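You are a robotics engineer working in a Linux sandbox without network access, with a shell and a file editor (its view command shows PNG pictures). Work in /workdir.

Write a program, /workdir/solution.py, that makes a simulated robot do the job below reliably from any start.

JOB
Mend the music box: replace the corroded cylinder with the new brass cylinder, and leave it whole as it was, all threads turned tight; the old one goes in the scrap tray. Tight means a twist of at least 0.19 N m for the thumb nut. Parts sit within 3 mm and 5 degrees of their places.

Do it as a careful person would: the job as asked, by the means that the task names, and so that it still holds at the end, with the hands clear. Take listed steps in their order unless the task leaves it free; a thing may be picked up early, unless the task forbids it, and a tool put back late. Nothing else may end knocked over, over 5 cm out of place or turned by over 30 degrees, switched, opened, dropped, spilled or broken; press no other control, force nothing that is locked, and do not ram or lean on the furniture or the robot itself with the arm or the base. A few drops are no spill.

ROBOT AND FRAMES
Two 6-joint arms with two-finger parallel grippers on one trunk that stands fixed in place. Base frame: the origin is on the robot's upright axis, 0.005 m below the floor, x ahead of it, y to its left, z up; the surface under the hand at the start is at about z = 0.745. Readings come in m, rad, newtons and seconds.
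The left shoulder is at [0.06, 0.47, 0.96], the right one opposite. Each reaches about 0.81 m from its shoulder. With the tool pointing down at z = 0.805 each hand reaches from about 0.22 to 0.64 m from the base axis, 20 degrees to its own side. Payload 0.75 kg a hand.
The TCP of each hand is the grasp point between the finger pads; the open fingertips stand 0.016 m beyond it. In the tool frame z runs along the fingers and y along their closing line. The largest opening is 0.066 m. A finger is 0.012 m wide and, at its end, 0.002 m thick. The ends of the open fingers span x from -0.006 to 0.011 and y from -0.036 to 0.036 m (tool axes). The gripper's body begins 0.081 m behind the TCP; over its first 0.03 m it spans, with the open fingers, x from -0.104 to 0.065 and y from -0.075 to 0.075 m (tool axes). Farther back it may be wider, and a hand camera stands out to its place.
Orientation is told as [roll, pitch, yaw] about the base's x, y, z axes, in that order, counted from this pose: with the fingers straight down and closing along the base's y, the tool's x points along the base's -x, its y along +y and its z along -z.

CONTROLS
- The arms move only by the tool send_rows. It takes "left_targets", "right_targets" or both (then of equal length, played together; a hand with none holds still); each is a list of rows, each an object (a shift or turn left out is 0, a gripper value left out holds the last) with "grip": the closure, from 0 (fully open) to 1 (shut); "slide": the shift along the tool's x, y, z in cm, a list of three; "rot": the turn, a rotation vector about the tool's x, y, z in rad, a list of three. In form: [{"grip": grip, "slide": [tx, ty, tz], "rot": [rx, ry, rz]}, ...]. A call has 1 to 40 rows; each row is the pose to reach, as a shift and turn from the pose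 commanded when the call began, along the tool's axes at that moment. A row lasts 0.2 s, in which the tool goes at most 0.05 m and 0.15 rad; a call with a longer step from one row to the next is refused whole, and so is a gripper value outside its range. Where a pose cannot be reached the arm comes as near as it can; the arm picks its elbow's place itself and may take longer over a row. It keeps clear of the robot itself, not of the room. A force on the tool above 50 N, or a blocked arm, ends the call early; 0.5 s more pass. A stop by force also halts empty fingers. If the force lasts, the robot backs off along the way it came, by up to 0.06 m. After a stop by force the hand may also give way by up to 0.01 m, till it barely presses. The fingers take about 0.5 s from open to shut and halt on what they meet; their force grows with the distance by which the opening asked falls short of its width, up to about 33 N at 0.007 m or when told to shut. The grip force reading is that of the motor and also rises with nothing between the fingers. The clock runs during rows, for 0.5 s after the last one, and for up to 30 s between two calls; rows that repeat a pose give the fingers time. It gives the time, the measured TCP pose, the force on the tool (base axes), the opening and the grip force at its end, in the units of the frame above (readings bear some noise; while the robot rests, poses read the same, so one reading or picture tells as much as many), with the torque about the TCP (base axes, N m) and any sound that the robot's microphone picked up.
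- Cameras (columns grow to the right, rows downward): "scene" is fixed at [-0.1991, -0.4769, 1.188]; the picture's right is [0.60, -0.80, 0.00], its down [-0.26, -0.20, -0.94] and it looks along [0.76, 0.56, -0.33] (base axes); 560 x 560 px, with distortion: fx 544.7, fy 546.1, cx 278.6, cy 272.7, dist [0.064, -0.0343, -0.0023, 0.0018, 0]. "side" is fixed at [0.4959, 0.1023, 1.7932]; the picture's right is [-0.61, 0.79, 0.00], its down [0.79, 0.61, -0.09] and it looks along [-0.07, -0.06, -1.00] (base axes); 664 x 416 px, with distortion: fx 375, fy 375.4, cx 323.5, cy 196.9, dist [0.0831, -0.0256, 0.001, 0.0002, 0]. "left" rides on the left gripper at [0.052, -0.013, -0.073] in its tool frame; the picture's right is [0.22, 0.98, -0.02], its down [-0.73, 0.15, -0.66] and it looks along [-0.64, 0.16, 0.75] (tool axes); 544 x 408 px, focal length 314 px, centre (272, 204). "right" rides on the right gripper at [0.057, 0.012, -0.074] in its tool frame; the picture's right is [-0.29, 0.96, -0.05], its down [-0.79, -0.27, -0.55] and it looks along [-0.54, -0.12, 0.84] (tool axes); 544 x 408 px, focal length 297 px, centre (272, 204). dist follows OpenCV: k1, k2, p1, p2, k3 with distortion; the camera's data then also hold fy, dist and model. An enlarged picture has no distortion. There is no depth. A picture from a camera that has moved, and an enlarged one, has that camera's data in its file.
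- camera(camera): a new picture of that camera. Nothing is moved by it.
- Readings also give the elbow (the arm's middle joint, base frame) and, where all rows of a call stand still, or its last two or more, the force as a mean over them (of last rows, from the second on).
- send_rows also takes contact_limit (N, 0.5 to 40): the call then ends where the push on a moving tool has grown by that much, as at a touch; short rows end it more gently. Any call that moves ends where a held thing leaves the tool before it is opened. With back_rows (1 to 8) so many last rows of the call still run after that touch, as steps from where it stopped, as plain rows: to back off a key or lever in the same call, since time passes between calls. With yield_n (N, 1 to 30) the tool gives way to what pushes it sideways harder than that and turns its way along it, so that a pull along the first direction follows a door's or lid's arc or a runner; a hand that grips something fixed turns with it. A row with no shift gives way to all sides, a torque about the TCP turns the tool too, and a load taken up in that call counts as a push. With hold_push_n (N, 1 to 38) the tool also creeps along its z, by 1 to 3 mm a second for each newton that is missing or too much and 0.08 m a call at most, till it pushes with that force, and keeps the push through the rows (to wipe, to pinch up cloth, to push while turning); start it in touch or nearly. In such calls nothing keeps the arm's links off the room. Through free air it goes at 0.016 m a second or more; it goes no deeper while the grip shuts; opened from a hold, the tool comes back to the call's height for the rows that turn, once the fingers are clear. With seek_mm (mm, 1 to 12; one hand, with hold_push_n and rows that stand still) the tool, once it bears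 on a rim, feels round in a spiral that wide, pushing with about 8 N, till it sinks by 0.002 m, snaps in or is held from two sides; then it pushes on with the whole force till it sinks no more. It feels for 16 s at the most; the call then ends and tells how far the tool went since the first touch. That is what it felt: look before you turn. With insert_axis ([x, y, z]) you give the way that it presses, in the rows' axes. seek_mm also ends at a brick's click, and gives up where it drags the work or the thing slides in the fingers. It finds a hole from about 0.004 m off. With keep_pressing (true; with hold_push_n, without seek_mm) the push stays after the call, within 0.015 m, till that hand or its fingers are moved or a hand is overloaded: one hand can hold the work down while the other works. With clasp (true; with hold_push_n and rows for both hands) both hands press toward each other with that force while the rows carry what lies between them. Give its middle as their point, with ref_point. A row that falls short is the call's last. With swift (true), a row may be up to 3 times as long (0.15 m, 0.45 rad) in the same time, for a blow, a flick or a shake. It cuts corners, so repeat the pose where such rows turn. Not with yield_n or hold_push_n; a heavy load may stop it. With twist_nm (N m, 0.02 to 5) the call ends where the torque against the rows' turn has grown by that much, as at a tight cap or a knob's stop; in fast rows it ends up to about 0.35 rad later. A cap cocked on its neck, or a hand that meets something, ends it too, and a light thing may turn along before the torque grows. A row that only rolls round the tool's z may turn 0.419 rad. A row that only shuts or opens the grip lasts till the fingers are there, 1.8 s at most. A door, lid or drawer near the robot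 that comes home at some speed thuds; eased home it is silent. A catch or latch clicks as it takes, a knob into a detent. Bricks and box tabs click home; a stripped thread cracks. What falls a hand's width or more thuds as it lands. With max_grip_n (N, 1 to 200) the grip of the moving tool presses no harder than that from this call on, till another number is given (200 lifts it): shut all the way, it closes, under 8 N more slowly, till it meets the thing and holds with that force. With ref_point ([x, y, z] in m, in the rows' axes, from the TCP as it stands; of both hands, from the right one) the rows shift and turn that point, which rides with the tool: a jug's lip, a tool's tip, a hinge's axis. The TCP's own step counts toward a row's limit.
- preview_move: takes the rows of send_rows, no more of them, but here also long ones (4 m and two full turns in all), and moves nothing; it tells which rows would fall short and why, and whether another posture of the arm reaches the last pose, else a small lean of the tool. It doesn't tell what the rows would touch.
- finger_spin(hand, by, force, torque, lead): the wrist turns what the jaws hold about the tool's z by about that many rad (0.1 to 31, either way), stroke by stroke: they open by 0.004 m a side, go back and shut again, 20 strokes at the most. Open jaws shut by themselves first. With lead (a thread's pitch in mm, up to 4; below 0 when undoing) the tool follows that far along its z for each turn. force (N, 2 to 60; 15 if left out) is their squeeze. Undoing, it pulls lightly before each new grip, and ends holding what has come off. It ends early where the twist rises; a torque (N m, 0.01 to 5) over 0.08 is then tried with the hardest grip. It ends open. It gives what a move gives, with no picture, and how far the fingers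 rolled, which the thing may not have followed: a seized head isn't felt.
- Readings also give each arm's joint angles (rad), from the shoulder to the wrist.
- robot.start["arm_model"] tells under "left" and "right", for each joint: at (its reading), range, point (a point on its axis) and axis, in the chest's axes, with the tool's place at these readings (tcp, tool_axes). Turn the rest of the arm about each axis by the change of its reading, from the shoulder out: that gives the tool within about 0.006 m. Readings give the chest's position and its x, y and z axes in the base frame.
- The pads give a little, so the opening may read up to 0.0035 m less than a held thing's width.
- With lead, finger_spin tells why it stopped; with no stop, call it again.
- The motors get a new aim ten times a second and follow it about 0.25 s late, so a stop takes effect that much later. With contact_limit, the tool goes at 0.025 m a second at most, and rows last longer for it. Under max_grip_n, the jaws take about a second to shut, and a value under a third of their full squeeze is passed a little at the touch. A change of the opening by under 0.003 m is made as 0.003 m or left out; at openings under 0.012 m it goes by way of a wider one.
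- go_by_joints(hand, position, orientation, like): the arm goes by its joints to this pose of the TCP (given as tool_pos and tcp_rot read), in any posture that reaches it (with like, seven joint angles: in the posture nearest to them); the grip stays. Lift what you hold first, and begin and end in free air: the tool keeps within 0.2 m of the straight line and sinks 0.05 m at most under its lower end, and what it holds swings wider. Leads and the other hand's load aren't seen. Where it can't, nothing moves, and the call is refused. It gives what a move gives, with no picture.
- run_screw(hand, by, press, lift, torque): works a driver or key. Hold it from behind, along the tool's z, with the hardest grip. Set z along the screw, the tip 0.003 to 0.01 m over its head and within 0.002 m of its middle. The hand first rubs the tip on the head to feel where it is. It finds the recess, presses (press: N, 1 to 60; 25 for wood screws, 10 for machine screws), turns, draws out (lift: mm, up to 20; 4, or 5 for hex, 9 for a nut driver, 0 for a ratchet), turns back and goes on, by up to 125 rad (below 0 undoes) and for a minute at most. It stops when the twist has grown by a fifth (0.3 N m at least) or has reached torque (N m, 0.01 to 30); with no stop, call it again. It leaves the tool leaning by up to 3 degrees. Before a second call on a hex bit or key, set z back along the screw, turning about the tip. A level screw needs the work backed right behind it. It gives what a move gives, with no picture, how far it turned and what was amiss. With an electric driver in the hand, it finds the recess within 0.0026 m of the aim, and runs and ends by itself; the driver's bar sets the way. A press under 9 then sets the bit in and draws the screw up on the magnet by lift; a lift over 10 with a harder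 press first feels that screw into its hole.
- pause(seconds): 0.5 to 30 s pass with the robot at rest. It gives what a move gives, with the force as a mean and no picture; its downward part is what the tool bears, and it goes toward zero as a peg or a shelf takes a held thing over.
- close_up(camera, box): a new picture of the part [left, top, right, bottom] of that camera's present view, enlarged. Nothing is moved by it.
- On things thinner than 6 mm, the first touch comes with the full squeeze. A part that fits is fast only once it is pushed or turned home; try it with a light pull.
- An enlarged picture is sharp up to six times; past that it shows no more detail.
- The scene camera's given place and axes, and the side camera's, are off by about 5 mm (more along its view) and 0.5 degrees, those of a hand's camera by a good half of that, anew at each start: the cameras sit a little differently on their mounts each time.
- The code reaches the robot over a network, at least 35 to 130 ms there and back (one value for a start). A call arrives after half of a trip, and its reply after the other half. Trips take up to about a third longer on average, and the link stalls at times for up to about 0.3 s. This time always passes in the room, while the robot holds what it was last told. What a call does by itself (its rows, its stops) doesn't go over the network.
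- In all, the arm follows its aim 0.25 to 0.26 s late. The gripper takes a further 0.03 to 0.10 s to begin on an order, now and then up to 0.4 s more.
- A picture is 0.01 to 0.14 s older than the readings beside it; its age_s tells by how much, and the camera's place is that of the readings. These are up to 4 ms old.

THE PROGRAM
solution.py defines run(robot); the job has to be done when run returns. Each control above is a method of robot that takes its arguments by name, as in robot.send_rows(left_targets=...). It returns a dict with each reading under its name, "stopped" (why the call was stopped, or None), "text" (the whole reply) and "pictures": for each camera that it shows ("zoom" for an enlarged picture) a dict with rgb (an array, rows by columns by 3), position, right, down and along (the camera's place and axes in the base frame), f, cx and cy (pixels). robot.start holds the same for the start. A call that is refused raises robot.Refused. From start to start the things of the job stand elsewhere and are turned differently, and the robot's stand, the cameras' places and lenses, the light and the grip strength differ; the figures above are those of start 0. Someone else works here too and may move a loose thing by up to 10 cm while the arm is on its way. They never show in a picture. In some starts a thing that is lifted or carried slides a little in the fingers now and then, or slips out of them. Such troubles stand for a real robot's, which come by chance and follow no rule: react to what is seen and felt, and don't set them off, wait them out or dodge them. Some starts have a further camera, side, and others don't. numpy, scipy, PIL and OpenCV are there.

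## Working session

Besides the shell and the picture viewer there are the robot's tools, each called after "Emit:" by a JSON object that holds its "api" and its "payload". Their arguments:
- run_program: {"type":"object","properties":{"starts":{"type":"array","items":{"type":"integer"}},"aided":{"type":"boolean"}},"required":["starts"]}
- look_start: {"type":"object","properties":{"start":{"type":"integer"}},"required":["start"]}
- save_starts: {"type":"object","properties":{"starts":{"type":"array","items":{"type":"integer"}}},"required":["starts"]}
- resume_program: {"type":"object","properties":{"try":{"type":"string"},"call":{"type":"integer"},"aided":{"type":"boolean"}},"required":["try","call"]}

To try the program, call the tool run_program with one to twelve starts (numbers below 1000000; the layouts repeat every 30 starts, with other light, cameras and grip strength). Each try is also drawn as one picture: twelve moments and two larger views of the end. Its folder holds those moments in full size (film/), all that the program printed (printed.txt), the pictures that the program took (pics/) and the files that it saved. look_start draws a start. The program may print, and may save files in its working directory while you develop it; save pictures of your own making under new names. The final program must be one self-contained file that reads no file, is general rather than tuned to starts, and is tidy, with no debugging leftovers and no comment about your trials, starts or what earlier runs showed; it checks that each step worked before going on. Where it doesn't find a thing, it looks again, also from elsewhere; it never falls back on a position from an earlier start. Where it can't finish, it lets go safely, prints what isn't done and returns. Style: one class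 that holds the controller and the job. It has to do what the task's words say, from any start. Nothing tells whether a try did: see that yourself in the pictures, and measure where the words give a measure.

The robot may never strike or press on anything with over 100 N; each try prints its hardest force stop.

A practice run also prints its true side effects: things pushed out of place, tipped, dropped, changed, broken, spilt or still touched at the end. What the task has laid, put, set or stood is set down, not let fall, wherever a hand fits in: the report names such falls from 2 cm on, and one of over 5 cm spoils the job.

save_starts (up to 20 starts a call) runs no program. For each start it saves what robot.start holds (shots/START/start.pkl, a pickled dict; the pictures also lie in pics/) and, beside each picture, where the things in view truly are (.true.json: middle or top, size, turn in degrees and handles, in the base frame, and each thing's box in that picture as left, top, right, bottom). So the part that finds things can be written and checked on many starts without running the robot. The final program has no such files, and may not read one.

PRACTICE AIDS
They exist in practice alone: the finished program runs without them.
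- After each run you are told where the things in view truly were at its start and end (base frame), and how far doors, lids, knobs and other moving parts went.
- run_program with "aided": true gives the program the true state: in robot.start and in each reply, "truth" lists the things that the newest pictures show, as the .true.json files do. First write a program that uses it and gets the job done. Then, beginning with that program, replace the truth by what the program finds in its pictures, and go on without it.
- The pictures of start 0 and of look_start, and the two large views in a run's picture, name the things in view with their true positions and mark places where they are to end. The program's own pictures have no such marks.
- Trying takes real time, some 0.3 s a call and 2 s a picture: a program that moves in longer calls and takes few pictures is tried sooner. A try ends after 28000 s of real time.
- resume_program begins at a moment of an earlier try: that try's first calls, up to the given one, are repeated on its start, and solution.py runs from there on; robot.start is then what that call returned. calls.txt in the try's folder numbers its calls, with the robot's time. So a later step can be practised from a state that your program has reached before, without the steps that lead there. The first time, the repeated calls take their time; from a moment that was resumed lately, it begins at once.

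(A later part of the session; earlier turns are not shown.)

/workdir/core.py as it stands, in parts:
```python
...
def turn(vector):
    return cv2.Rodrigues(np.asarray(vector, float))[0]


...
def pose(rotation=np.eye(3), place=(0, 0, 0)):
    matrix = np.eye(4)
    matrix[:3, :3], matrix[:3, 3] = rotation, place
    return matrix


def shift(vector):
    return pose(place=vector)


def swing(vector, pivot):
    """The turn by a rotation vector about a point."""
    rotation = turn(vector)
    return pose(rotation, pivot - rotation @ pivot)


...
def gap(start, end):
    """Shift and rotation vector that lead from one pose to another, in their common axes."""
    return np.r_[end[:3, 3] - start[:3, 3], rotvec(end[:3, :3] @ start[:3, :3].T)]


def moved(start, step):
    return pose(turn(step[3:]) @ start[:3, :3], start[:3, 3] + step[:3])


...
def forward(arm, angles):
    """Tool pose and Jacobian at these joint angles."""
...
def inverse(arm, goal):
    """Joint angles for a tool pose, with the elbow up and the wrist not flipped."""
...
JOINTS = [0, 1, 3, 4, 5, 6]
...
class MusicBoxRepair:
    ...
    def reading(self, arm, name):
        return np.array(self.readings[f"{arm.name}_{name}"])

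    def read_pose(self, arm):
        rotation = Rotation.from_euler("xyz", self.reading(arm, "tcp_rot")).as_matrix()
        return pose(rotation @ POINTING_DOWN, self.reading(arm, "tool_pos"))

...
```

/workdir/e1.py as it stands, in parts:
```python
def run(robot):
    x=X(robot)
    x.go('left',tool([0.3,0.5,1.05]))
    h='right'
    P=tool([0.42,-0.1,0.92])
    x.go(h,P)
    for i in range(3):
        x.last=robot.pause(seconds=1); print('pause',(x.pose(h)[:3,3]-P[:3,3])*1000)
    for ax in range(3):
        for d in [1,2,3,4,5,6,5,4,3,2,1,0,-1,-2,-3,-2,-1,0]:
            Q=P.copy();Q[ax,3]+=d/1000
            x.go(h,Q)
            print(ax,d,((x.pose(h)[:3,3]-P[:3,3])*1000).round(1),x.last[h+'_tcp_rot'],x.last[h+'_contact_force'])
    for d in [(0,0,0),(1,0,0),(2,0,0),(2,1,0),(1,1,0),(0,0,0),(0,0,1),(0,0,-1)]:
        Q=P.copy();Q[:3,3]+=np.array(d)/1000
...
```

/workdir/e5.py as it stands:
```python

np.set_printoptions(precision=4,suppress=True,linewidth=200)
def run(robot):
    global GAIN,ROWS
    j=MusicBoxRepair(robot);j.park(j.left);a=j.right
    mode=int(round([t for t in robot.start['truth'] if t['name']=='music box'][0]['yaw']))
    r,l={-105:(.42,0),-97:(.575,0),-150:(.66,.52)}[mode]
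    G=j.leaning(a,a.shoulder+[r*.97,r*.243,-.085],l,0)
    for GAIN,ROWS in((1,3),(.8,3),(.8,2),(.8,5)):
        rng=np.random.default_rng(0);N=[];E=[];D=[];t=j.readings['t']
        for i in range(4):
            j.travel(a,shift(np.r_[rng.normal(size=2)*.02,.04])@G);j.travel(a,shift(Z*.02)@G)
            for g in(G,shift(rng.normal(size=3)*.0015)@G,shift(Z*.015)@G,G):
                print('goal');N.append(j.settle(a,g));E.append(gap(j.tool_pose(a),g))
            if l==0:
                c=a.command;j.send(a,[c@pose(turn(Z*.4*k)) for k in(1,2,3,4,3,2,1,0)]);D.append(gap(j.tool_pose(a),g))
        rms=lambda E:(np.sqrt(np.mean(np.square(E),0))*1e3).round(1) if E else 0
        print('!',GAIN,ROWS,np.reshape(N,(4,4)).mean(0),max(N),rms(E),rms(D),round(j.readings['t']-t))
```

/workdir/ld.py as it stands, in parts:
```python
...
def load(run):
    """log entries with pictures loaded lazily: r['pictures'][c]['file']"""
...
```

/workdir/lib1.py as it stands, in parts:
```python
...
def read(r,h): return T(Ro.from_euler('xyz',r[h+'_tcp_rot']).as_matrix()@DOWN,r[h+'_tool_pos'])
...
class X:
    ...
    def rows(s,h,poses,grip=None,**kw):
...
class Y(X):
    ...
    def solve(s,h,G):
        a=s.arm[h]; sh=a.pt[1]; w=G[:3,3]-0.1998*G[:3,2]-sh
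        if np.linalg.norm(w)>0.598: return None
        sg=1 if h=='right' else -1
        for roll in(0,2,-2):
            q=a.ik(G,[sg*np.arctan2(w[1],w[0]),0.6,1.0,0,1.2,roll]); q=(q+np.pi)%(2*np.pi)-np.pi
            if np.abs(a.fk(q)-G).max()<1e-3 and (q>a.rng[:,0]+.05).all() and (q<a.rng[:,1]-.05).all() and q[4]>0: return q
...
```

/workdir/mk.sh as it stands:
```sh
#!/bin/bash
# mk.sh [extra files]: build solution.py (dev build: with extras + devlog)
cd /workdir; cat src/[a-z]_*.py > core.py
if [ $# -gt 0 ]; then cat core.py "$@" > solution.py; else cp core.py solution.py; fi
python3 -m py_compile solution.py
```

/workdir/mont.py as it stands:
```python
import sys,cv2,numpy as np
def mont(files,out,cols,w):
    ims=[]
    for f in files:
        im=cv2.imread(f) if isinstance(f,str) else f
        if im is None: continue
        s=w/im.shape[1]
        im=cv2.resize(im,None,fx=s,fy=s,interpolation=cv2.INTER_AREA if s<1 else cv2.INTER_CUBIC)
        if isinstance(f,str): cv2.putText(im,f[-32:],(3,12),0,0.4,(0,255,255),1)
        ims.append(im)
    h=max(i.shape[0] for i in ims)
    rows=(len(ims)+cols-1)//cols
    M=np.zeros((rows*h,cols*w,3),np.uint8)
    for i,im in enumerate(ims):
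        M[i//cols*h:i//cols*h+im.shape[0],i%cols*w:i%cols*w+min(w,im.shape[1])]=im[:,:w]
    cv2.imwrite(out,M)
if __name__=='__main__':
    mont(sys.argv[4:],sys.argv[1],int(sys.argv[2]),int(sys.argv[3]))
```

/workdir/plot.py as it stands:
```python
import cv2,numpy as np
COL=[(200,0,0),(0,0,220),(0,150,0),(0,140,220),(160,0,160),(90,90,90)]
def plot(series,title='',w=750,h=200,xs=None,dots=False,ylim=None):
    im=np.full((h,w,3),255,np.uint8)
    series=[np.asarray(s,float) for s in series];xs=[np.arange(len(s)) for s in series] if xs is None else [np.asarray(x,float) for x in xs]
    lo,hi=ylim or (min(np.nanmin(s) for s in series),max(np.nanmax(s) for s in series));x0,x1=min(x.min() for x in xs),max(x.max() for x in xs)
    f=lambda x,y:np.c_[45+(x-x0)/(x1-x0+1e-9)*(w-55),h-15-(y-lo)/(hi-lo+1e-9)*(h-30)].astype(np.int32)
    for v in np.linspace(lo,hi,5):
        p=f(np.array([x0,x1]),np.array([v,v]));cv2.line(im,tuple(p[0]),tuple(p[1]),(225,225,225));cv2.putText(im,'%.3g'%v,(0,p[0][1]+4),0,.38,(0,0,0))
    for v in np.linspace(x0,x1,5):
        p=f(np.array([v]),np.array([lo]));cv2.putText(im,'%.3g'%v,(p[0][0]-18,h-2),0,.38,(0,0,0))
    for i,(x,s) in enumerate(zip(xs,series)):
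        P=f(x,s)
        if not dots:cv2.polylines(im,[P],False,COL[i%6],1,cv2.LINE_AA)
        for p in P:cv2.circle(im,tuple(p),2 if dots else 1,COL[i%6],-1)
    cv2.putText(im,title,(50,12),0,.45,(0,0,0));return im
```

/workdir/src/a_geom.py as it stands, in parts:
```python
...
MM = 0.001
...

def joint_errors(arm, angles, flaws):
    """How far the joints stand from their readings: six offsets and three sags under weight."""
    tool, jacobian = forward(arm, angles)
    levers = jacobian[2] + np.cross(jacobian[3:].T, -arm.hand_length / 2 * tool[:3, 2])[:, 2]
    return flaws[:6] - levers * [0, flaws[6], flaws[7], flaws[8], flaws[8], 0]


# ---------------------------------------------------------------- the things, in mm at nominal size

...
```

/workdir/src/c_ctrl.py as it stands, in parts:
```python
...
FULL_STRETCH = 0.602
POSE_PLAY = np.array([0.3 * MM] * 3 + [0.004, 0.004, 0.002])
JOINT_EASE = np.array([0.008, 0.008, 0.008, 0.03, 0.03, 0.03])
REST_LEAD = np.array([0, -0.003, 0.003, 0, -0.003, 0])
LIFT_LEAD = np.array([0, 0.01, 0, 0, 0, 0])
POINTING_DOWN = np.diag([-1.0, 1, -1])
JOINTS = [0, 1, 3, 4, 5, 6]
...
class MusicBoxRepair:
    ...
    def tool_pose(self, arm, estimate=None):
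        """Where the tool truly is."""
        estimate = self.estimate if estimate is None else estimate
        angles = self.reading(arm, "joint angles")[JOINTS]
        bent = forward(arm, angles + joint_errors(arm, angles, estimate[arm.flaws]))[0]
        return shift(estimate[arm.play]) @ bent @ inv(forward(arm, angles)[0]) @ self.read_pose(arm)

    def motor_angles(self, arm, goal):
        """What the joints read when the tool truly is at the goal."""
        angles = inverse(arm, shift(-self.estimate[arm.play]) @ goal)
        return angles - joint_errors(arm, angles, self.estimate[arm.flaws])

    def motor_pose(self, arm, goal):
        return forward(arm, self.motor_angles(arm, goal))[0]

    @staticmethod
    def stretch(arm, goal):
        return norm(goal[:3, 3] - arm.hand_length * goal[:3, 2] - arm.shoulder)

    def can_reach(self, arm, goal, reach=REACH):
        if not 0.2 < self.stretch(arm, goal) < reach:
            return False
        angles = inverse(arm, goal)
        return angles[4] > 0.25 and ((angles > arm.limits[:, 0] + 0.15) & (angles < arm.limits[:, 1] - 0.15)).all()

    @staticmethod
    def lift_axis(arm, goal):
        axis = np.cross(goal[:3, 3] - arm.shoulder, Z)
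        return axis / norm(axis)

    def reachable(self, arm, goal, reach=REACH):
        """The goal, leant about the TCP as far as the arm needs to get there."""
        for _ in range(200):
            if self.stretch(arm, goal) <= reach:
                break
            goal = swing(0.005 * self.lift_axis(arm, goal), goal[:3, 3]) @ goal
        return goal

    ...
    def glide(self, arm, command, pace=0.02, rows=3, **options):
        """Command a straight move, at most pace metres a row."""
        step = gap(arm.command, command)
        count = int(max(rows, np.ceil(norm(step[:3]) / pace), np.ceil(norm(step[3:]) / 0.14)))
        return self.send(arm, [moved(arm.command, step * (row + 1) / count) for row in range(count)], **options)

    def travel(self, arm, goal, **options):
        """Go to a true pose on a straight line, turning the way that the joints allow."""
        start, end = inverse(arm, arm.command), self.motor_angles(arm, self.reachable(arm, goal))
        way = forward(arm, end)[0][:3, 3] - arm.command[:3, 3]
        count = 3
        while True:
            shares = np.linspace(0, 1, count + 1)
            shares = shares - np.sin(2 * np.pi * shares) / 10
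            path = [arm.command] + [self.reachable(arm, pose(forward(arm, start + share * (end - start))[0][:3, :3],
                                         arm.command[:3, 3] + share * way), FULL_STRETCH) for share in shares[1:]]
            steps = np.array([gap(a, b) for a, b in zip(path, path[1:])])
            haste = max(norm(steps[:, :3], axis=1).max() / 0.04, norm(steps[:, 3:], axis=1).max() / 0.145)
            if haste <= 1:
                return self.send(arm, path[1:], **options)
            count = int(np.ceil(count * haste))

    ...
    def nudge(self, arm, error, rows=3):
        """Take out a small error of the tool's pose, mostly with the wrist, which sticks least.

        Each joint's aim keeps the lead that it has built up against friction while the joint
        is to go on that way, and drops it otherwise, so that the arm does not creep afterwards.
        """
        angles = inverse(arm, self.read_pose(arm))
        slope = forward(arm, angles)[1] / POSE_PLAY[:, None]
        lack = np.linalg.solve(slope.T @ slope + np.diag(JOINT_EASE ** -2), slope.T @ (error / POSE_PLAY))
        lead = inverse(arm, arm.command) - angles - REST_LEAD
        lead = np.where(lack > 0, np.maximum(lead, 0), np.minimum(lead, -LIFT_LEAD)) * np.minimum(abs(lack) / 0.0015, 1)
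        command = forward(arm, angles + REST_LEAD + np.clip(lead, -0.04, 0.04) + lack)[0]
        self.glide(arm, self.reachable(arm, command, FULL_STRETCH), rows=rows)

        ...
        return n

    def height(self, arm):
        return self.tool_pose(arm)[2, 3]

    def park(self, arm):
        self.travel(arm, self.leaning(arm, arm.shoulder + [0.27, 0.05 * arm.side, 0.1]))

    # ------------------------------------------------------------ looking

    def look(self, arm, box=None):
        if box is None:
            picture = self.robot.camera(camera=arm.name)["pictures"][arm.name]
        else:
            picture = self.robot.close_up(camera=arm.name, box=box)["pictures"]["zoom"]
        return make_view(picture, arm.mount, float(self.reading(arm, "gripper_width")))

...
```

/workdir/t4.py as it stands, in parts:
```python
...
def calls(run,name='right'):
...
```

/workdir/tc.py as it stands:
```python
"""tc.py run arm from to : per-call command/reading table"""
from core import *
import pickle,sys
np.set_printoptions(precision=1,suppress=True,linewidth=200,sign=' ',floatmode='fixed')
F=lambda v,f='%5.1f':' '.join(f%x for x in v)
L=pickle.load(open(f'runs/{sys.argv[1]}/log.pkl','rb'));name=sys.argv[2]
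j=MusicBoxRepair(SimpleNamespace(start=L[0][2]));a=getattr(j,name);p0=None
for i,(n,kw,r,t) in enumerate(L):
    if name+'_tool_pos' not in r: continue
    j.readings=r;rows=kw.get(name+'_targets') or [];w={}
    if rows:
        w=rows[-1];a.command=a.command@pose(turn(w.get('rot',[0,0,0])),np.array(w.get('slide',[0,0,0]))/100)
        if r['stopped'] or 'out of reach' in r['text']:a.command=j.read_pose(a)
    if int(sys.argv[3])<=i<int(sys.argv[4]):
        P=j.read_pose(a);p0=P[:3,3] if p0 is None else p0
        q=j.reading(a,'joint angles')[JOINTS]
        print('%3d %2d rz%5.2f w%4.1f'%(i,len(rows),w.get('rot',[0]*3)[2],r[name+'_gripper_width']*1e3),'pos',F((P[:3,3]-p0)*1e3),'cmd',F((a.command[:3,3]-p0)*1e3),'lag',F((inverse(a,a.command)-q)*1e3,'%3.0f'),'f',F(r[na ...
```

View /workdir/v/a.png

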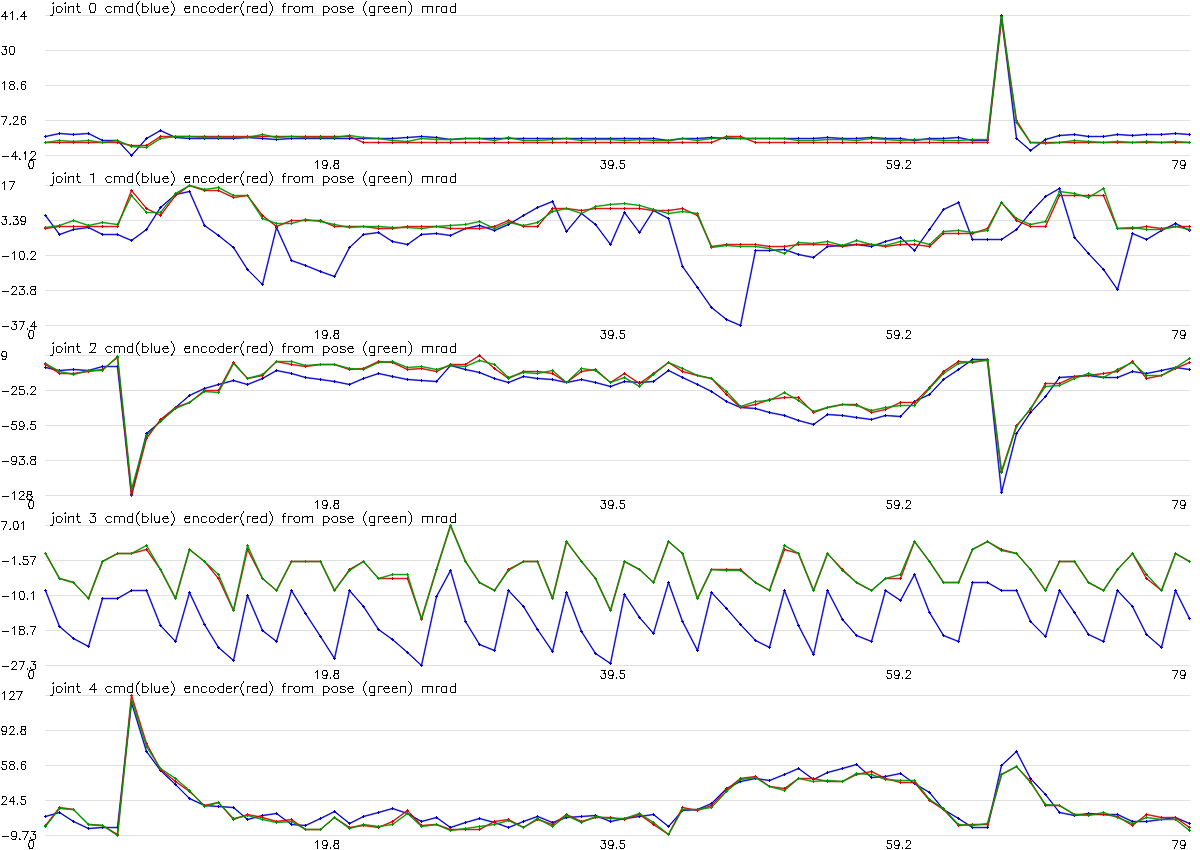

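```bash
cd /workdir; export OMP_NUM_THREADS=1 OPENBLAS_NUM_THREADS=1
python3 - <<'E'
import pickle
for s in range(20):
    st=pickle.load(open(f'shots/{s}/start.pkl','rb'));print(s,st['left_tcp_rot'],st['right_tcp_rot'],st['right_joint angles'],st['right_contact_force'])
E
cat > t8.py <<'E'
from core import *
import pickle,sys
from scipy.optimize import least_squares
np.set_printoptions(precision=1,suppress=True,linewidth=200)
def get(run,name,H):
    L=pickle.load(open(f'runs/{run}/log.pkl','rb'))
    j=MusicBoxRepair(SimpleNamespace(start=L[0][2]));a=getattr(j,name);out=[];c0=a.command
    for n,kw,r,t in L[1:]:
        if name+'_tool_pos' not in r: continue
        M=j.read_pose(a)[:3,:3];q0=j.reading(a,'joint angles')[JOINTS];j.readings=r;rows=kw.get(name+'_targets')
        if rows:
            w=rows[-1];rot,sl=np.array(w.get('rot',[0,0,0.])),np.array(w.get('slide',[0,0,0]))/100
            if H==1:M=a.command[:3,:3]
            a.command=moved(a.command,np.r_[M@sl,M@rot])
            if r['stopped'] or 'out of reach' in r['text']:break
            q=j.reading(a,'joint angles')[JOINTS];out.append((a.command,q,q-q0))
    return a,c0,out
for run in('004_start0','004_start3','004_start8'):
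  for name in('left','right'):
    for H in(1,2):
        a,c0,D=get(run,name,H)
        if len(D)<12:continue
        S=np.tanh(np.array([d[2] for d in D])/.004)
        def lag(x):return np.array([inverse(a,shift(x[:3])@swing(x[3:],c0[:3,3])@c)-q for c,q,_ in D])*1e3
        def res(x):
            l=lag(x);r=[]
            for k in range(6):
                A=np.c_[S[:,k],np.ones(len(S))*(k in(1,2,4))];r.append(l[:,k]-A@np.linalg.lstsq(A,l[:,k],rcond=None)[0])
            return np.array(r)
        f=least_squares(lambda x:np.r_[res(x).ravel(),x*100],np.zeros(6),diff_step=None,x_scale=1e-3,jac=lambda x:np.array([(np.r_[res(x+d).ravel(),(x+d)*100]-np.r_[res(x).ravel(),x*100])/1e-3 for d in np.eye(6)*1e-3]).T,max_nfev=4)
        print(run,name,'H',H,len(D),res(np.zeros(6)).std(1),'->',res(f.x).std(1),f.x*1e3,lag(f.x).mean(0))
E
python3 t8.py
```

```text
0 [0.011, 0.01, -0.003] [-0.01, 0.009, 0.004] [0.89, 0.195, 0.0, 1.41, 0.002, 1.55, 0.885] [-0.8, 1.0, -0.1]
1 [0.015, 0.009, -0.005] [-0.007, 0.01, 0.003] [0.429, -0.035, 0.0, 1.777, -0.002, 1.412, 0.426] [-1.4, -0.3, -0.1]
2 [0.014, 0.01, -0.004] [-0.011, 0.011, 0.005] [0.695, 0.068, 0.0, 1.559, 0.0, 1.531, 0.689] [-0.4, -0.5, 0.2]
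3 [0.014, 0.01, -0.003] [-0.014, 0.009, 0.004] [0.909, 0.288, 0.0, 1.325, -0.002, 1.546, 0.906] [0.2, 0.4, -0.1]
4 [0.014, 0.009, -0.007] [-0.009, 0.009, 0.002] [0.679, 0.002, 0.0, 1.445, 0.0, 1.707, 0.675] [0.1, 0.0, 0.0]
5 [0.016, 0.009, -0.005] [-0.007, 0.01, 0.002] [0.527, -0.298, 0.0, 1.794, 0.0, 1.66, 0.524] [-1.0, -0.3, 0.2]
6 [0.01, 0.014, -0.002] [-0.014, 0.009, 0.002] [0.915, 0.316, 0.0, 1.278, -0.002, 1.564, 0.913] [-0.3, -0.8, 0.3]
7 [0.011, 0.011, -0.004] [-0.012, 0.007, 0.004] [1.044, 0.141, 0.0, 1.34, 0.0, 1.676, 1.038] [0.5, -0.2, -0.4]
8 [0.016, 0.009, -0.003] [-0.012, 0.011, 0.005] [0.885, 0.171, 0.0, 1.326, 0.002, 1.658, 0.88] [0.2, -0.4, -0.9]
9 [0.014, 0.009, -0.005] [-0.01, 0.014, 0.002] [0.705, 0.108, 0.0, 1.518, 0.002, 1.532, 0.702] [-0.1, 0.2, -0.7]
10 [0.015, 0.009, -0.005] [-0.007, 0.012, 0.004] [0.487, -0.072, 0.0, 1.55, 0.0, 1.679, 0.483] [-0.8, 0.7, 0.1]
11 [0.011, 0.01, -0.003] [-0.012, 0.005, 0.005] [1.052, 0.234, 0.0, 1.237, 0.0, 1.682, 1.045] [0.0, -0.6, 0.0]
12 [0.005, 0.01, -0.002] [-0.016, 0.01, 0.004] [1.0, 0.731, 0.0, 0.799, 0.002, 1.632, 0.997] [0.0, 1.4, -0.7]
13 [0.009, 0.014, -0.001] [-0.014, 0.011, 0.005] [0.934, 0.412, 0.0, 1.237, 0.0, 1.508, 0.929] [-0.9, -0.1, -0.3]
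14 [0.014, 0.009, -0.004] [-0.006, 0.016, 0.002] [0.257, 0.264, 0.0, 1.45, -0.002, 1.445, 0.253] [0.0, -0.4, -0.1]
15 [0.014, 0.012, -0.005] [0.0, 0.014, 0.002] [0.126, 0.044, 0.0, 1.613, 0.002, 1.501, 0.124] [-0.3, -0.5, 0.1]
16 [0.01, 0.01, -0.004] [-0.014, 0.009, 0.003] [0.904, 0.262, 0.0, 1.335, 0.0, 1.562, 0.899] [-0.1, -0.3, 0.2]
17 [0.014, 0.01, -0.003] [-0.005, 0.014, 0.002] [0.438, 0.093, 0.0, 1.477, 0.002, 1.587, 0.436] [-1.0, 0.5, 0.9]
18 [0.004, 0.014, -0.002] [-0.014, 0.007, 0.004] [1.101, 0.588, 0.0, 0.721, 0.002, 1.85, 1.096] [0.2, -0.6, 0.4]
19 [0.005, 0.014, 0.0] [-0.016, 0.009, 0.007] [0.986, 0.649, 0.0, 0.88, -0.002, 1.63, 0.979] [0.3, 0.2, -0.2]
004_start0 left H 1 44 [3.3 6.1 8.4 5.7 6.3 5. ] -> [3.  6.5 6.1 4.2 5.3 4.6] [ 0.7 -1.   2.4 -5.2 -3.  -0.5] [-0.2 -5.5 -5.7  0.5  0.2  1.2]
004_start0 left H 2 44 [11.7 18.4 33.5 27.6 36.6 26. ] -> [11.7 18.8 34.3 26.4 36.9 24.8] [ 3.6  2.1 -0.5 -3.9  3.3 -1.6] [  0.7   2.5 -31.  -12.7  16.9   6.5]
004_start0 right H 1 43 [2.7 5.1 6.6 5.2 5.  5. ] -> [2.3 5.2 5.2 3.8 4.6 4.3] [ 0.5  0.6  1.2  6.  -2.3  0. ] [-0.  -6.5 -2.4  0.3 -3.4  0.1]
004_start0 right H 2 43 [ 6.6  7.1 14.3 17.1 17.9 17.4] -> [ 6.1  7.3 13.5 16.3 17.7 17. ] [-0.2  0.8  2.   5.  -4.1 -0.3] [ 0.1 -7.2 -5.1  1.   1.7 -0.7]
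004_start3 left H 1 45 [6.  6.2 8.3 6.5 5.8 8.1] -> [4.8 6.4 7.9 4.4 5.7 6.7] [-0.6  0.1  2.7 -6.1 -1.3  0.5] [ 0.4 -9.5  2.4 -0.4 -2.9  1.9]
004_start3 left H 2 45 [17.  19.9 33.6 44.2 37.4 44.1] -> [16.  20.2 33.6 40.  37.3 39.1] [ 2.9  5.   0.6 -2.4  2.  -2.1] [  2.7 -24.3  -4.2 -20.6  10.2  11.6]
004_start3 right H 1 43 [ 3.4  6.4 11.3  5.9  6.7  6.3] -> [3.2 5.7 9.8 4.7 6.1 5.8] [ 0.6  0.7  3.2  4.5 -3.   0.4] [-0.2 -7.3 -6.3  0.3  2.1 -1.3]
004_start3 right H 2 43 [11.  17.2 33.8 35.8 32.3 38.7] -> [11.1 16.6 32.3 32.6 32.4 35.6] [-4.8  1.1 -0.6 -3.1 -2.8 -2.5] [  4.5 -14.9  20.5  10.9  -0.4  -2. ]
004_start8 left H 1 45 [ 3.9  9.2 15.3  7.  10.3  6.7] -> [ 4.3  8.7 13.2  4.8  8.4  6.2] [ 1.5 -1.4  0.4 -5.9 -0.4 -1.1] [ -0.6   0.4 -12.1  -0.3  -0.8  -0.2]
004_start8 left H 2 45 [16.9 25.4 49.4 50.1 49.2 54.7] -> [16.5 25.5 49.3 44.6 49.5 47.7] [ 3.5  4.6  0.9 -2.   2.3 -2.3] [ -0.4 -27.   -0.1 -20.7   4.9   9.8]
004_start8 right H 1 43 [2.7 7.3 8.9 5.5 6.1 4.5] -> [2.9 6.7 6.2 4.2 5.2 4.6] [ 1.2  1.3 -1.1  5.3 -3.2 -0.8] [ 0.3  3.1 -5.8  0.4 -7.1  0.7]
004_start8 right H 2 43 [12.4 14.9 26.  35.1 34.1 38.7] -> [12.5 15.3 26.9 30.7 33.9 34.1] [ 5.3 -2.   0.7  2.6  2.2  2.2] [ -1.8  -1.2 -11.9 -15.2   7.9   6.1]
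```

```bash
cd /workdir; export OMP_NUM_THREADS=1 OPENBLAS_NUM_THREADS=1; sed -n '30,32p' runs/007_start3/calls.txt | cut -c1-300; cat > t7.py <<'E'
from t4 import *
np.set_printoptions(precision=0,suppress=True,linewidth=200)
for run in sys.argv[1:]:
    c,q,tau,qr=calls(run);lag=(c-qr)*1e3;n=len(c)//10
    print(run)
    for k in range(6):print(k,np.array([np.median(lag[i*n:i*n+n,k]) for i in range(10)]))
E
python3 t7.py 007_start1 007_start3 007_start5
```

```text
30 41.8 s send_rows
31 43.0 s send_rows
32 44.2 s send_rows
007_start1
0 [-1. -1. -1. -1. -3. -3. -1. -2. -5. -3.]
1 [-0. -2. -2. -3. -3.  1. -4. -1. -3. -4.]
2 [2. 2. 2. 2. 2. 2. 1. 0. 1. 3.]
3 [-0. -2. -2. -1. -2. -0. -2. -4. -2. -3.]
4 [-3. -3. -3. -3. -3. -3. -3. -3. -3. -4.]
5 [-1. -2. -2. -2. -3. -3. -3. -2. -2. -1.]
007_start3
0 [ 1.  1.  1.  1. -1. -1. -1. -1. -1. -1.]
1 [-12. -13.  -5.  -3. -11.  -4. -11.  -9. -12. -16.]
2 [ -0.  -3.  -4.  -8. -10.  -4.  -1.   1.   3.   6.]
3 [-14. -13. -12. -12. -12. -12. -12. -12. -12. -11.]
4 [-1. -1. -1.  3.  5.  3. -0. -1. -3. -4.]
5 [ 0.  0. -1. -1. -2. -2. -2. -1. -4. -3.]
007_start5
0 [-1. -1.  1. -1. -1.  1.  1.  1.  2.  1.]
1 [-18. -26. -22. -18. -23. -21. -23. -20. -28. -19.]
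2 [10. 12.  9.  7. 11. 14. 14. 16. 14. 11.]
3 [-3. -4. -5. -4. -2. -2. -3. -4. -5. -6.]
4 [-12. -11.  -9.  -8. -10. -12. -12. -14. -14. -11.]
5 [ 1. -1.  1.  1. -2. -1. -0. -1.  1.  1.]
```

```bash
cd /workdir; export OMP_NUM_THREADS=1 OPENBLAS_NUM_THREADS=1
python3 - <<'E'
s=open('t8.py').read()
s=s[:s.index("for run in(")]+'''
def levers(a,q):
    tool,J=forward(a,q);return J[2]+np.cross(J[3:].T,-a.hand_length/2*tool[:3,2])[:,2]
if __name__=='__main__':
 for run in('004_start0','004_start3','004_start8'):
  for name in('left','right'):
        a,c0,D=get(run,name,1)
        S=np.tanh(np.array([d[2] for d in D])/.004);G=np.array([levers(a,d[1]) for d in D])
        def lag(x):return np.array([inverse(a,shift(x[:3])@swing(x[3:],c0[:3,3])@c)-q for c,q,_ in D])*1e3
        def res(x,co=None):
            l=lag(x);r=[]
            for k in range(6):
                A=np.c_[S[:,k],G[:,k]*(k in(1,2,3,4))];w=np.linalg.lstsq(A,l[:,k],rcond=None)[0];r.append(l[:,k]-A@w)
                if co is not None:co.append(w)
            return np.array(r)
        x=np.zeros(6)
        for it in range(2):
            r=res(x).ravel();J=np.array([(res(x+d).ravel()-r)/1e-3 for d in np.eye(6)*1e-3]).T;x=x-np.linalg.lstsq(J,r,rcond=None)[0]
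        co=[];r=res(x,co);q0=inverse(a,c0)
        print(run,name,r.std(1),x*1e3,'nominal',gap(c0,pose(POINTING_DOWN))[3:]*1e3,'\\n  fr',np.array(co)[:,0],'sag',np.array(co)[:,1],'start lag',(inverse(a,moved(c0,x))-q0)*1e3,levers(a,q0)*1e3)
'''
open('t8.py','w').write(s)
E
python3 t8.py; grep -l preview runs/*/calls.txt; python3 - <<'E'
import pickle,glob
for f in glob.glob('/workdir/runs/00[23]*/log.pkl'):
    L=pickle.load(open(f,'rb'));P=[(kw,r) for n,kw,r,t in L if n in('preview_move','go_by_joints')]
    for kw,r in P[:1]+P[-1:]:print(str(kw)[:200],{k:str(v)[:500] for k,v in r.items() if k in('text','stopped')})
E
```

```text
004_start0 left [1.8 6.7 6.  1.8 5.  3.3] [  0.9  -1.4   7.  -12.9 -12.   -1.3] nominal [-11.  -10.    3.1] 
  fr [ 0.3 12.1  2.8 -1.2  2.1  3.3] sag [   0.    25.2   26.4 -720.    37.5    0. ] start lag [  0.3 -10.5  -7.6   1.1   0.5  -1.2] [  -0.  -449.2 -294.2   -0.1    1.5   -0. ]
004_start0 right [1.6 5.6 5.  1.6 4.6 3.3] [  0.2   0.3   5.5  12.5 -10.    0.3] nominal [10. -9. -4.] 
  fr [ 1.3 11.8  4.7 -1.7  1.4  3.2] sag [    0.     29.1    16.7 -2845.1    77.9     0. ] start lag [  0.1 -10.5  -3.8   0.1  -1.7  -0.2] [   0.  -415.2 -298.4    0.     1.4   -0. ]
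004_start3 left [3.2 5.6 7.7 2.3 5.5 5.2] [ -1.3   0.8   8.1 -14.8 -10.5   1.1] nominal [-14.  -10.    3.1] 
  fr [-0.6 11.7  4.1 -1.4  1.8  2.7] sag [    0.     40.9    -3.9 -1129.9   120.      0. ] start lag [  0.9 -16.7  -2.7   0.9   1.3   2.1] [  -0.  -441.2 -297.3   -0.     1.8   -0. ]
004_start3 right [3.  5.7 9.8 2.2 6.1 4.4] [  0.2   0.4   7.6  13.5 -12.2   0.5] nominal [14.  -9.  -4.1] 
  fr [ 2.2 13.5  5.5 -2.   2.9  3.9] sag [    0.     34.4    20.6 -2613.4    25.2     0. ] start lag [  0.8 -12.4  -7.4  -1.3   1.6   0.3] [   0.  -440.5 -298.    -0.1    1.7   -0. ]
004_start8 left [ 3.4  8.  13.4  2.1  6.4  4.5] [  0.4  -1.    5.2 -17.3  -9.9  -0.9] nominal [-16.   -9.    3.1] 
  fr [-0.3 13.1  5.7 -0.6  0.   3.5] sag [   0.    23.6   33.5 -689.2  304.7    0. ] start lag [ 0.3 -9.7 -3.  -0.2 -7.2 -0.6] [  -0.  -443.2 -297.4   -0.1    2.     0. ]
004_start8 right [2.2 6.8 6.2 2.2 5.  3.4] [  0.9   0.8   4.9  14.3 -12.7  -0.4] nominal [ 12.  -11.   -5.1] 
  fr [ 1.  11.   5.2 -1.   2.6  4.1] sag [    0.     17.1    40.1 -1314.6   139.3     0. ] start lag [-0.1 -8.2 -5.2 -0.8 -5.7  0.3] [   0.  -407.7 -297.6    0.1    1.7    0. ]
runs/002_start0/calls.txt
```

```bash
cd /workdir; export OMP_NUM_THREADS=1 OPENBLAS_NUM_THREADS=1
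cat > t9.py <<'E'
from core import *
from plot import plot
from t8 import levers
import pickle,sys
SAG=np.array([0,.028,.02,.1,.1,0])
def calls(run,name='right'):
    L=pickle.load(open(f'runs/{run}/log.pkl','rb'))
    j=MusicBoxRepair(SimpleNamespace(start=L[0][2]));a=getattr(j,name);out=[]
    q=j.reading(a,'joint angles')[JOINTS];a.command=pose(POINTING_DOWN,forward(a,q+SAG*levers(a,q))[0][:3,3])
    for n,kw,r,t in L[1:500]:
        if name+'_tool_pos' not in r: continue
        j.readings=r;rows=kw.get(name+'_targets')
        if rows:
            w=rows[-1];a.command=a.command@pose(turn(w.get('rot',[0,0,0])),np.array(w.get('slide',[0,0,0]))/100)
            if r['stopped'] or 'out of reach' in r['text']:a.command=j.read_pose(a)
        q=j.reading(a,'joint angles')[JOINTS]
        out.append((inverse(a,a.command),q,levers(a,q)))
    return [np.array(x) for x in zip(*out)]
cols=[]
for run in sys.argv[1:]:
    c,q,G=calls(run);x=(c[1:]-q[:-1])*1e3;y=np.diff(q,axis=0)*1e3+np.random.uniform(-.4,.4,x.shape);print(np.median(G,0))
    ims=[]
    for k in range(6):
        m=abs(y[:,k])<16;ims.append(plot([y[m,k]],f'{run} j{k} dq vs aim-q0',450,170,xs=[x[m,k]],dots=True))
    cols.append(np.vstack(ims))
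cv2.imwrite('v/a.png',np.hstack(cols))
E
python3 t9.py 007_start1 007_start3 007_start5
```

```text
[ 0.  -0.4 -0.3  0.   0.  -0. ]
[ 0.  -0.6 -0.3  0.   0.   0. ]
[ 0.  -0.6 -0.3  0.  -0.  -0. ]
```

View /workdir/v/a.png

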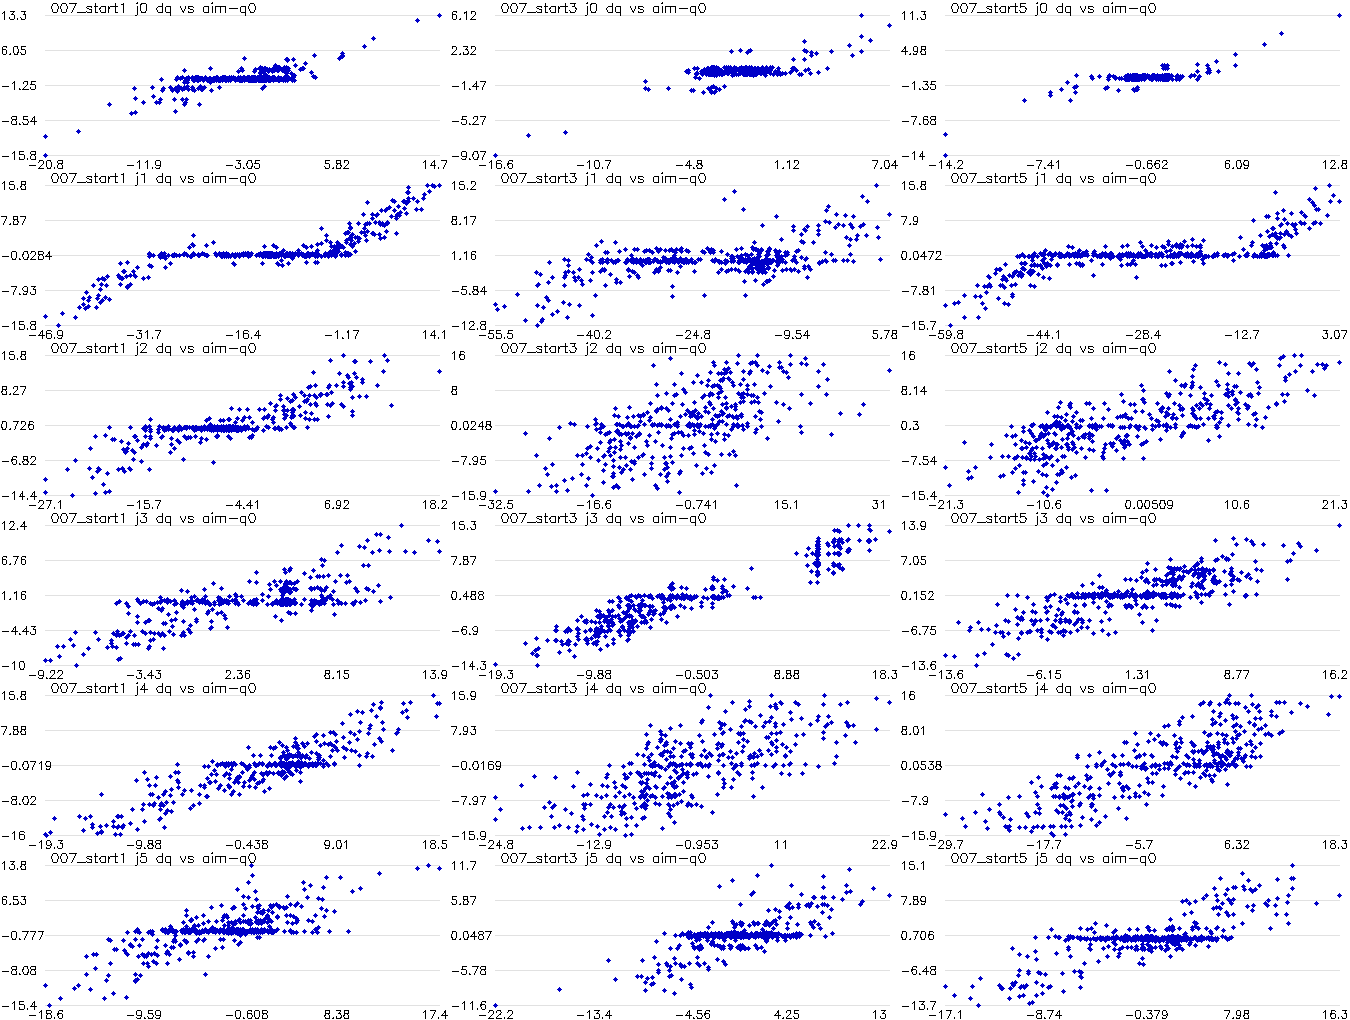

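```bash
cd /workdir; python3 - <<'E'
s=open('src/a_geom.py').read()
a=s.index("def joint_errors");b=s.index("# ---------------------------------------------------------------- the things")
s=s[:a]+'''def levers(arm, angles):
    """How far the hand rises for each radian of each joint: the lever of its weight there."""
    tool, jacobian = forward(arm, angles)
    return jacobian[2] + np.cross(jacobian[3:].T, -arm.hand_length / 2 * tool[:3, 2])[:, 2]


def joint_errors(arm, angles, flaws):
    """How far the joints stand from their readings: six offsets and three sags under weight."""
    return flaws[:6] - levers(arm, angles) * [0, flaws[6], flaws[7], flaws[8], flaws[8], 0]


'''+s[b:]
open('src/a_geom.py','w').write(s)
s=open('src/c_ctrl.py').read()
a=s.index("        angles = inverse(arm, self.read_pose(arm))");b=s.index("    def height(self")
s=s[:a]+'''        angles = self.reading(arm, "joint angles")[JOINTS]
        slope = forward(arm, angles)[1] / POSE_PLAY[:, None]
        lack = np.linalg.solve(slope.T @ slope + np.diag(JOINT_EASE ** -2), slope.T @ (error / POSE_PLAY))
        weight = levers(arm, angles)
        rest, friction = angles + SAG * weight, FRICTION + 0.55 * SAG * abs(weight)
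        lead, way = inverse(arm, arm.command) - rest, np.sign(lack)
        lead = np.where(abs(lack) > 0.0012, lack + way * np.clip(way * lead, KICK * friction, friction + 0.025),
                        np.clip(lead, -0.4 * friction, 0.4 * friction))
        self.glide(arm, self.reachable(arm, forward(arm, rest + lead)[0], FULL_STRETCH), rows=rows)

    def settle(self, arm, goal, tolerance=0.7 * MM, stride=0.008):
        """Close in on a nearby goal, going up or down by a stride at most at a time."""
        for n in range(20):
            error = gap(self.tool_pose(arm), goal)
            print('      ', (error[:3] / MM).round(2), np.degrees(error[3:]).round(2), self.reading(arm, 'contact_force'))  # DBG
            error[2:] *= abs(error[2:]) > [1.2 * MM, 0.012, 0.012, 0.007]
            if norm(error[:2]) < tolerance and not error[2:].any():
                break
            error[2] = np.clip(error[2], -stride, stride)
            self.nudge(arm, GAIN * error, ROWS)
        self.nudge(arm, np.zeros(6), rows=1)
        error = gap(self.tool_pose(arm), goal)  # DBG
        print('   settle', n, (error[:3] / MM).round(2), np.degrees(error[3:]).round(2))  # DBG
        return n

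'''+s[b:]
a=s.index("REST_LEAD");b=s.index("POINTING_DOWN =")
s=s[:a]+'''SAG = np.array([0, 0.045, 0.02, 0.1, 0.1, 0])
FRICTION = np.array([0.003, 0.003, 0.003, 0.003, 0.003, 0.003])
'''+s[b:]
a=s.index("    def park(self");b=s.index("    # ------------------------------------------------------------ looking")
s=s[:a]+'''    def park(self, arm):
        arm.command = pose(POINTING_DOWN, arm.shoulder + [0.27, 0.05 * arm.side, 0.1])
        self.readings = self.robot.go_by_joints(hand=arm.name, position=arm.command[:3, 3].tolist(), orientation=[0, 0, 0])
        print('!', self.readings['stopped'], gap(arm.command, self.read_pose(arm)), self.readings['t'])  # DBG

'''+s[b:]
s=s.replace("self.motor_angles(arm, self.reachable(arm, goal))\n","self.motor_angles(arm, self.reachable(arm, goal))\n        end = end + 0.7 * SAG * levers(arm, end)\n")
open('src/c_ctrl.py','w').write(s)
s=open('e5.py').read()
s=s.replace("global GAIN,ROWS","global GAIN,ROWS,KICK").replace("for GAIN,ROWS in((1,3),(.8,3),(.8,2),(.8,5))","for GAIN,ROWS,KICK in((.8,2,.7),(.8,3,.3),(.6,3,.8))").replace("a=j.right","a=j.right;j.park(a)").replace("range(4)","range(3)").replace("(4,4)","(3,4)").replace("'!',GAIN,ROWS","'!',GAIN,ROWS,KICK")
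open('e5.py','w').write(s)
s=open('t9.py').read()
s=s.replace("        if rows:","        if n=='go_by_joints' and kw['hand']==name:a.command=pose(POINTING_DOWN,kw['position'])\n        if rows:").replace("from t8 import levers\n","")
open('t9.py','w').write(s)
s=open('tc.py').read()
s=s.replace("    if rows:","    if n=='go_by_joints' and kw['hand']==name:a.command=pose(POINTING_DOWN,kw['position'])\n    if rows:")
open('tc.py','w').write(s)
E
./mk.sh e5.py devlog.py
```

```text
(no output)
```

Emit:
{"api": "run_program", "payload": {"starts": [1,3,5], "aided": true}}

```text
start 1: the program ran to its end; ended at 286 s after 236 calls; force stops 0; side effects: none; picture: runs/008_start1/film.png
truly, at the start (base frame, m): music box middle [0.39, -0.132, 0.777], turned -105.0 degrees; brass cylinder middle [0.33, -0.38, 0.766], turned -94.0 degrees; bearing bridge middle [0.408, -0.137, 0.815], turned -105.0 degrees; thumb nut middle [0.436, -0.068, 0.819], turned 46.0 degrees; thumb nut middle [0.397, -0.211, 0.819], turned -23.0 degrees; corroded cylinder middle [0.39, -0.132, 0.8], turned -105.0 degrees; scrap top [0.402, 0.121, 0.734], turned -107.0 degrees; scrap tray middle [0.402, 0.121, 0.744], turned -107.0 degrees; cylinder holder middle [0.33, -0.38, 0.751], turned -94.0 degrees; music box leaflet middle [0.674, -0.068, 0.863], turned -87.0 degrees
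truly, at the end (base frame, m): music box middle [0.39, -0.132, 0.777], turned -105.0 degrees; brass cylinder middle [0.33, -0.38, 0.766], turned -94.0 degrees; bearing bridge middle [0.408, -0.137, 0.815], turned -105.0 degrees; thumb nut middle [0.436, -0.068, 0.819], turned 46.0 degrees; thumb nut middle [0.397, -0.211, 0.819], turned -23.0 degrees; corroded cylinder middle [0.39, -0.132, 0.8], turned -105.0 degrees; scrap top [0.402, 0.121, 0.734], turned -107.0 degrees; cylinder holder middle [0.33, -0.38, 0.751], turned -94.0 degrees; music box leaflet middle [0.674, -0.068, 0.863], turned -87.0 degrees
! None [ 0.0015 -0.0008 -0.0051 -0.005   0.021   0.0001] 2.1
! None [ 0.0021 -0.0001 -0.0052  0.003   0.017  -0.002 ] 3.7
! 0.8 2 0.7 [4.3333 1.6667 4.3333 5.3333] 10 [0.4 0.3 0.6 4.4 3.4 2.9] [ 0.3  0.4  0.6  5.2  2.4 12. ] 76
! 0.8 3 0.3 [4.3333 3.3333 4.6667 5.3333] 7 [0.4 0.3 0.6 4.7 6.5 3.4] [0.5 0.4 0.4 3.4 6.5 7.8] 92
! 0.6 3 0.8 [10.      3.6667  4.6667  5.3333] 16 [0.7 0.5 0.5 7.8 6.7 3.4] [0.5 0.8 0.4 8.  3.1 4.9] 115
real 157 s, cpu 1 s, calls 237

start 3: the program ran to its end; ended at 439 s after 371 calls; force stops 0; side effects: none; picture: runs/008_start3/film.png
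truly, at the start (base frame, m): music box middle [0.412, -0.003, 0.777], turned -97.0 degrees; brass cylinder middle [0.4, -0.248, 0.767], turned 91.0 degrees; bearing bridge middle [0.429, -0.006, 0.81], turned -97.0 degrees; thumb nut middle [0.445, 0.059, 0.814], turned -97.0 degrees; thumb nut middle [0.429, -0.072, 0.815], turned -116.0 degrees; corroded cylinder middle [0.412, -0.003, 0.797], turned -97.0 degrees; scrap top [0.433, 0.304, 0.739], turned -81.0 degrees; cylinder holder middle [0.4, -0.248, 0.753], turned -89.0 degrees; scrap tray middle [0.433, 0.304, 0.749], turned -81.0 degrees
truly, at the end (base frame, m): music box middle [0.412, -0.003, 0.777], turned -97.0 degrees; brass cylinder middle [0.4, -0.248, 0.767], turned 91.0 degrees; bearing bridge middle [0.429, -0.006, 0.81], turned -97.0 degrees; thumb nut middle [0.445, 0.059, 0.814], turned -97.0 degrees; thumb nut middle [0.429, -0.072, 0.815], turned -116.0 degrees; corroded cylinder middle [0.412, -0.003, 0.797], turned -97.0 degrees; scrap top [0.433, 0.304, 0.739], turned -81.0 degrees; cylinder holder middle [0.4, -0.248, 0.753], turned -89.0 degrees; scrap tray middle [0.433, 0.304, 0.749], turned -81.0 degrees
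truly, parts that move: lantern switch turns from 0 (shut) to 24 (open) degrees: -0 at the start, -0 to -0 on the way, -0 at the end
! None [ 0.0009 -0.0008 -0.005  -0.002   0.016  -0.004 ] 2.0
! None [ 0.0025  0.0006 -0.0056  0.003   0.014  -0.    ] 4.1
! 0.8 2 0.7 [ 7.      9.3333 12.6667  6.    ] 19 [0.3 0.4 1.1 5.4 5.8 2.7] [ 0.6  0.7  1.8  3.2  0.9 10.2] 137
! 0.8 3 0.3 [5.3333 8.     8.6667 6.6667] 16 [0.6 0.3 2.  3.5 7.3 2.5] [1.  0.4 1.2 3.2 6.  8.2] 131
! 0.6 3 0.8 [12.3333 10.3333  7.      7.6667] 19 [0.8 0.5 2.  4.3 9.8 2.4] [1.1 0.6 3.5 2.  5.2 8.2] 166
real 238 s, cpu 2 s, calls 372

start 5: the program ran to its end; ended at 390 s after 327 calls; force stops 0; side effects: none; picture: runs/008_start5/film.png
truly, at the start (base frame, m): music box middle [0.408, -0.18, 0.779], turned -150.0 degrees; brass cylinder middle [0.396, -0.471, 0.768], turned -108.0 degrees; bearing bridge middle [0.418, -0.196, 0.815], turned -150.0 degrees; thumb nut middle [0.484, -0.167, 0.821], turned 62.0 degrees; thumb nut middle [0.36, -0.24, 0.821], turned 67.0 degrees; corroded cylinder middle [0.408, -0.18, 0.801], turned -150.0 degrees; scrap top [0.53, 0.084, 0.738], turned -89.0 degrees; scrap tray middle [0.53, 0.084, 0.748], turned -89.0 degrees; cylinder holder middle [0.396, -0.471, 0.754], turned -108.0 degrees
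truly, at the end (base frame, m): music box middle [0.408, -0.18, 0.779], turned -150.0 degrees; brass cylinder middle [0.396, -0.471, 0.768], turned -108.0 degrees; bearing bridge middle [0.418, -0.196, 0.815], turned -150.0 degrees; thumb nut middle [0.484, -0.167, 0.821], turned 62.0 degrees; thumb nut middle [0.36, -0.24, 0.821], turned 67.0 degrees; corroded cylinder middle [0.408, -0.18, 0.801], turned -150.0 degrees; scrap top [0.53, 0.084, 0.738], turned -89.0 degrees; music box leaflet middle [0.819, -0.246, 0.867], turned -104.0 degrees; cylinder holder middle [0.396, -0.471, 0.754], turned -108.0 degrees
! None [ 0.0011 -0.0009 -0.0045 -0.007   0.017   0.0001] 2.3
! None [-0.0009  0.0006 -0.001   0.      0.007   0.    ] 3.9
! 0.8 2 0.7 [5. 4. 8. 7.] 14 [0.9 0.4 1.9 2.7 8.1 3.4] 0 98
! 0.8 3 0.3 [8.     6.6667 4.3333 6.    ] 15 [0.4 0.7 0.7 6.1 5.4 3.6] 0 112
! 0.6 3 0.8 [ 9.3333  5.     14.6667 11.3333] 19 [0.5 0.7 1.2 7.3 6.4 2.8] 0 175
real 215 s, cpu 2 s, calls 328
```

```bash
cd /workdir; export OMP_NUM_THREADS=1 OPENBLAS_NUM_THREADS=1; python3 t9.py 008_start1 008_start3 008_start5
```

```text
[ 0.00000000e+00 -4.19232876e-01 -2.62174318e-01 -1.72167375e-04
  1.08258853e-04 -3.09373028e-07]
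[ 0.00000000e+00 -5.75224328e-01 -2.99117945e-01  3.04905910e-05
  4.45983187e-04 -4.30610004e-07]
[ 0.00000000e+00 -6.10249693e-01 -3.44060270e-01 -1.75545313e-05
 -4.99982508e-02 -2.95610034e-06]
```

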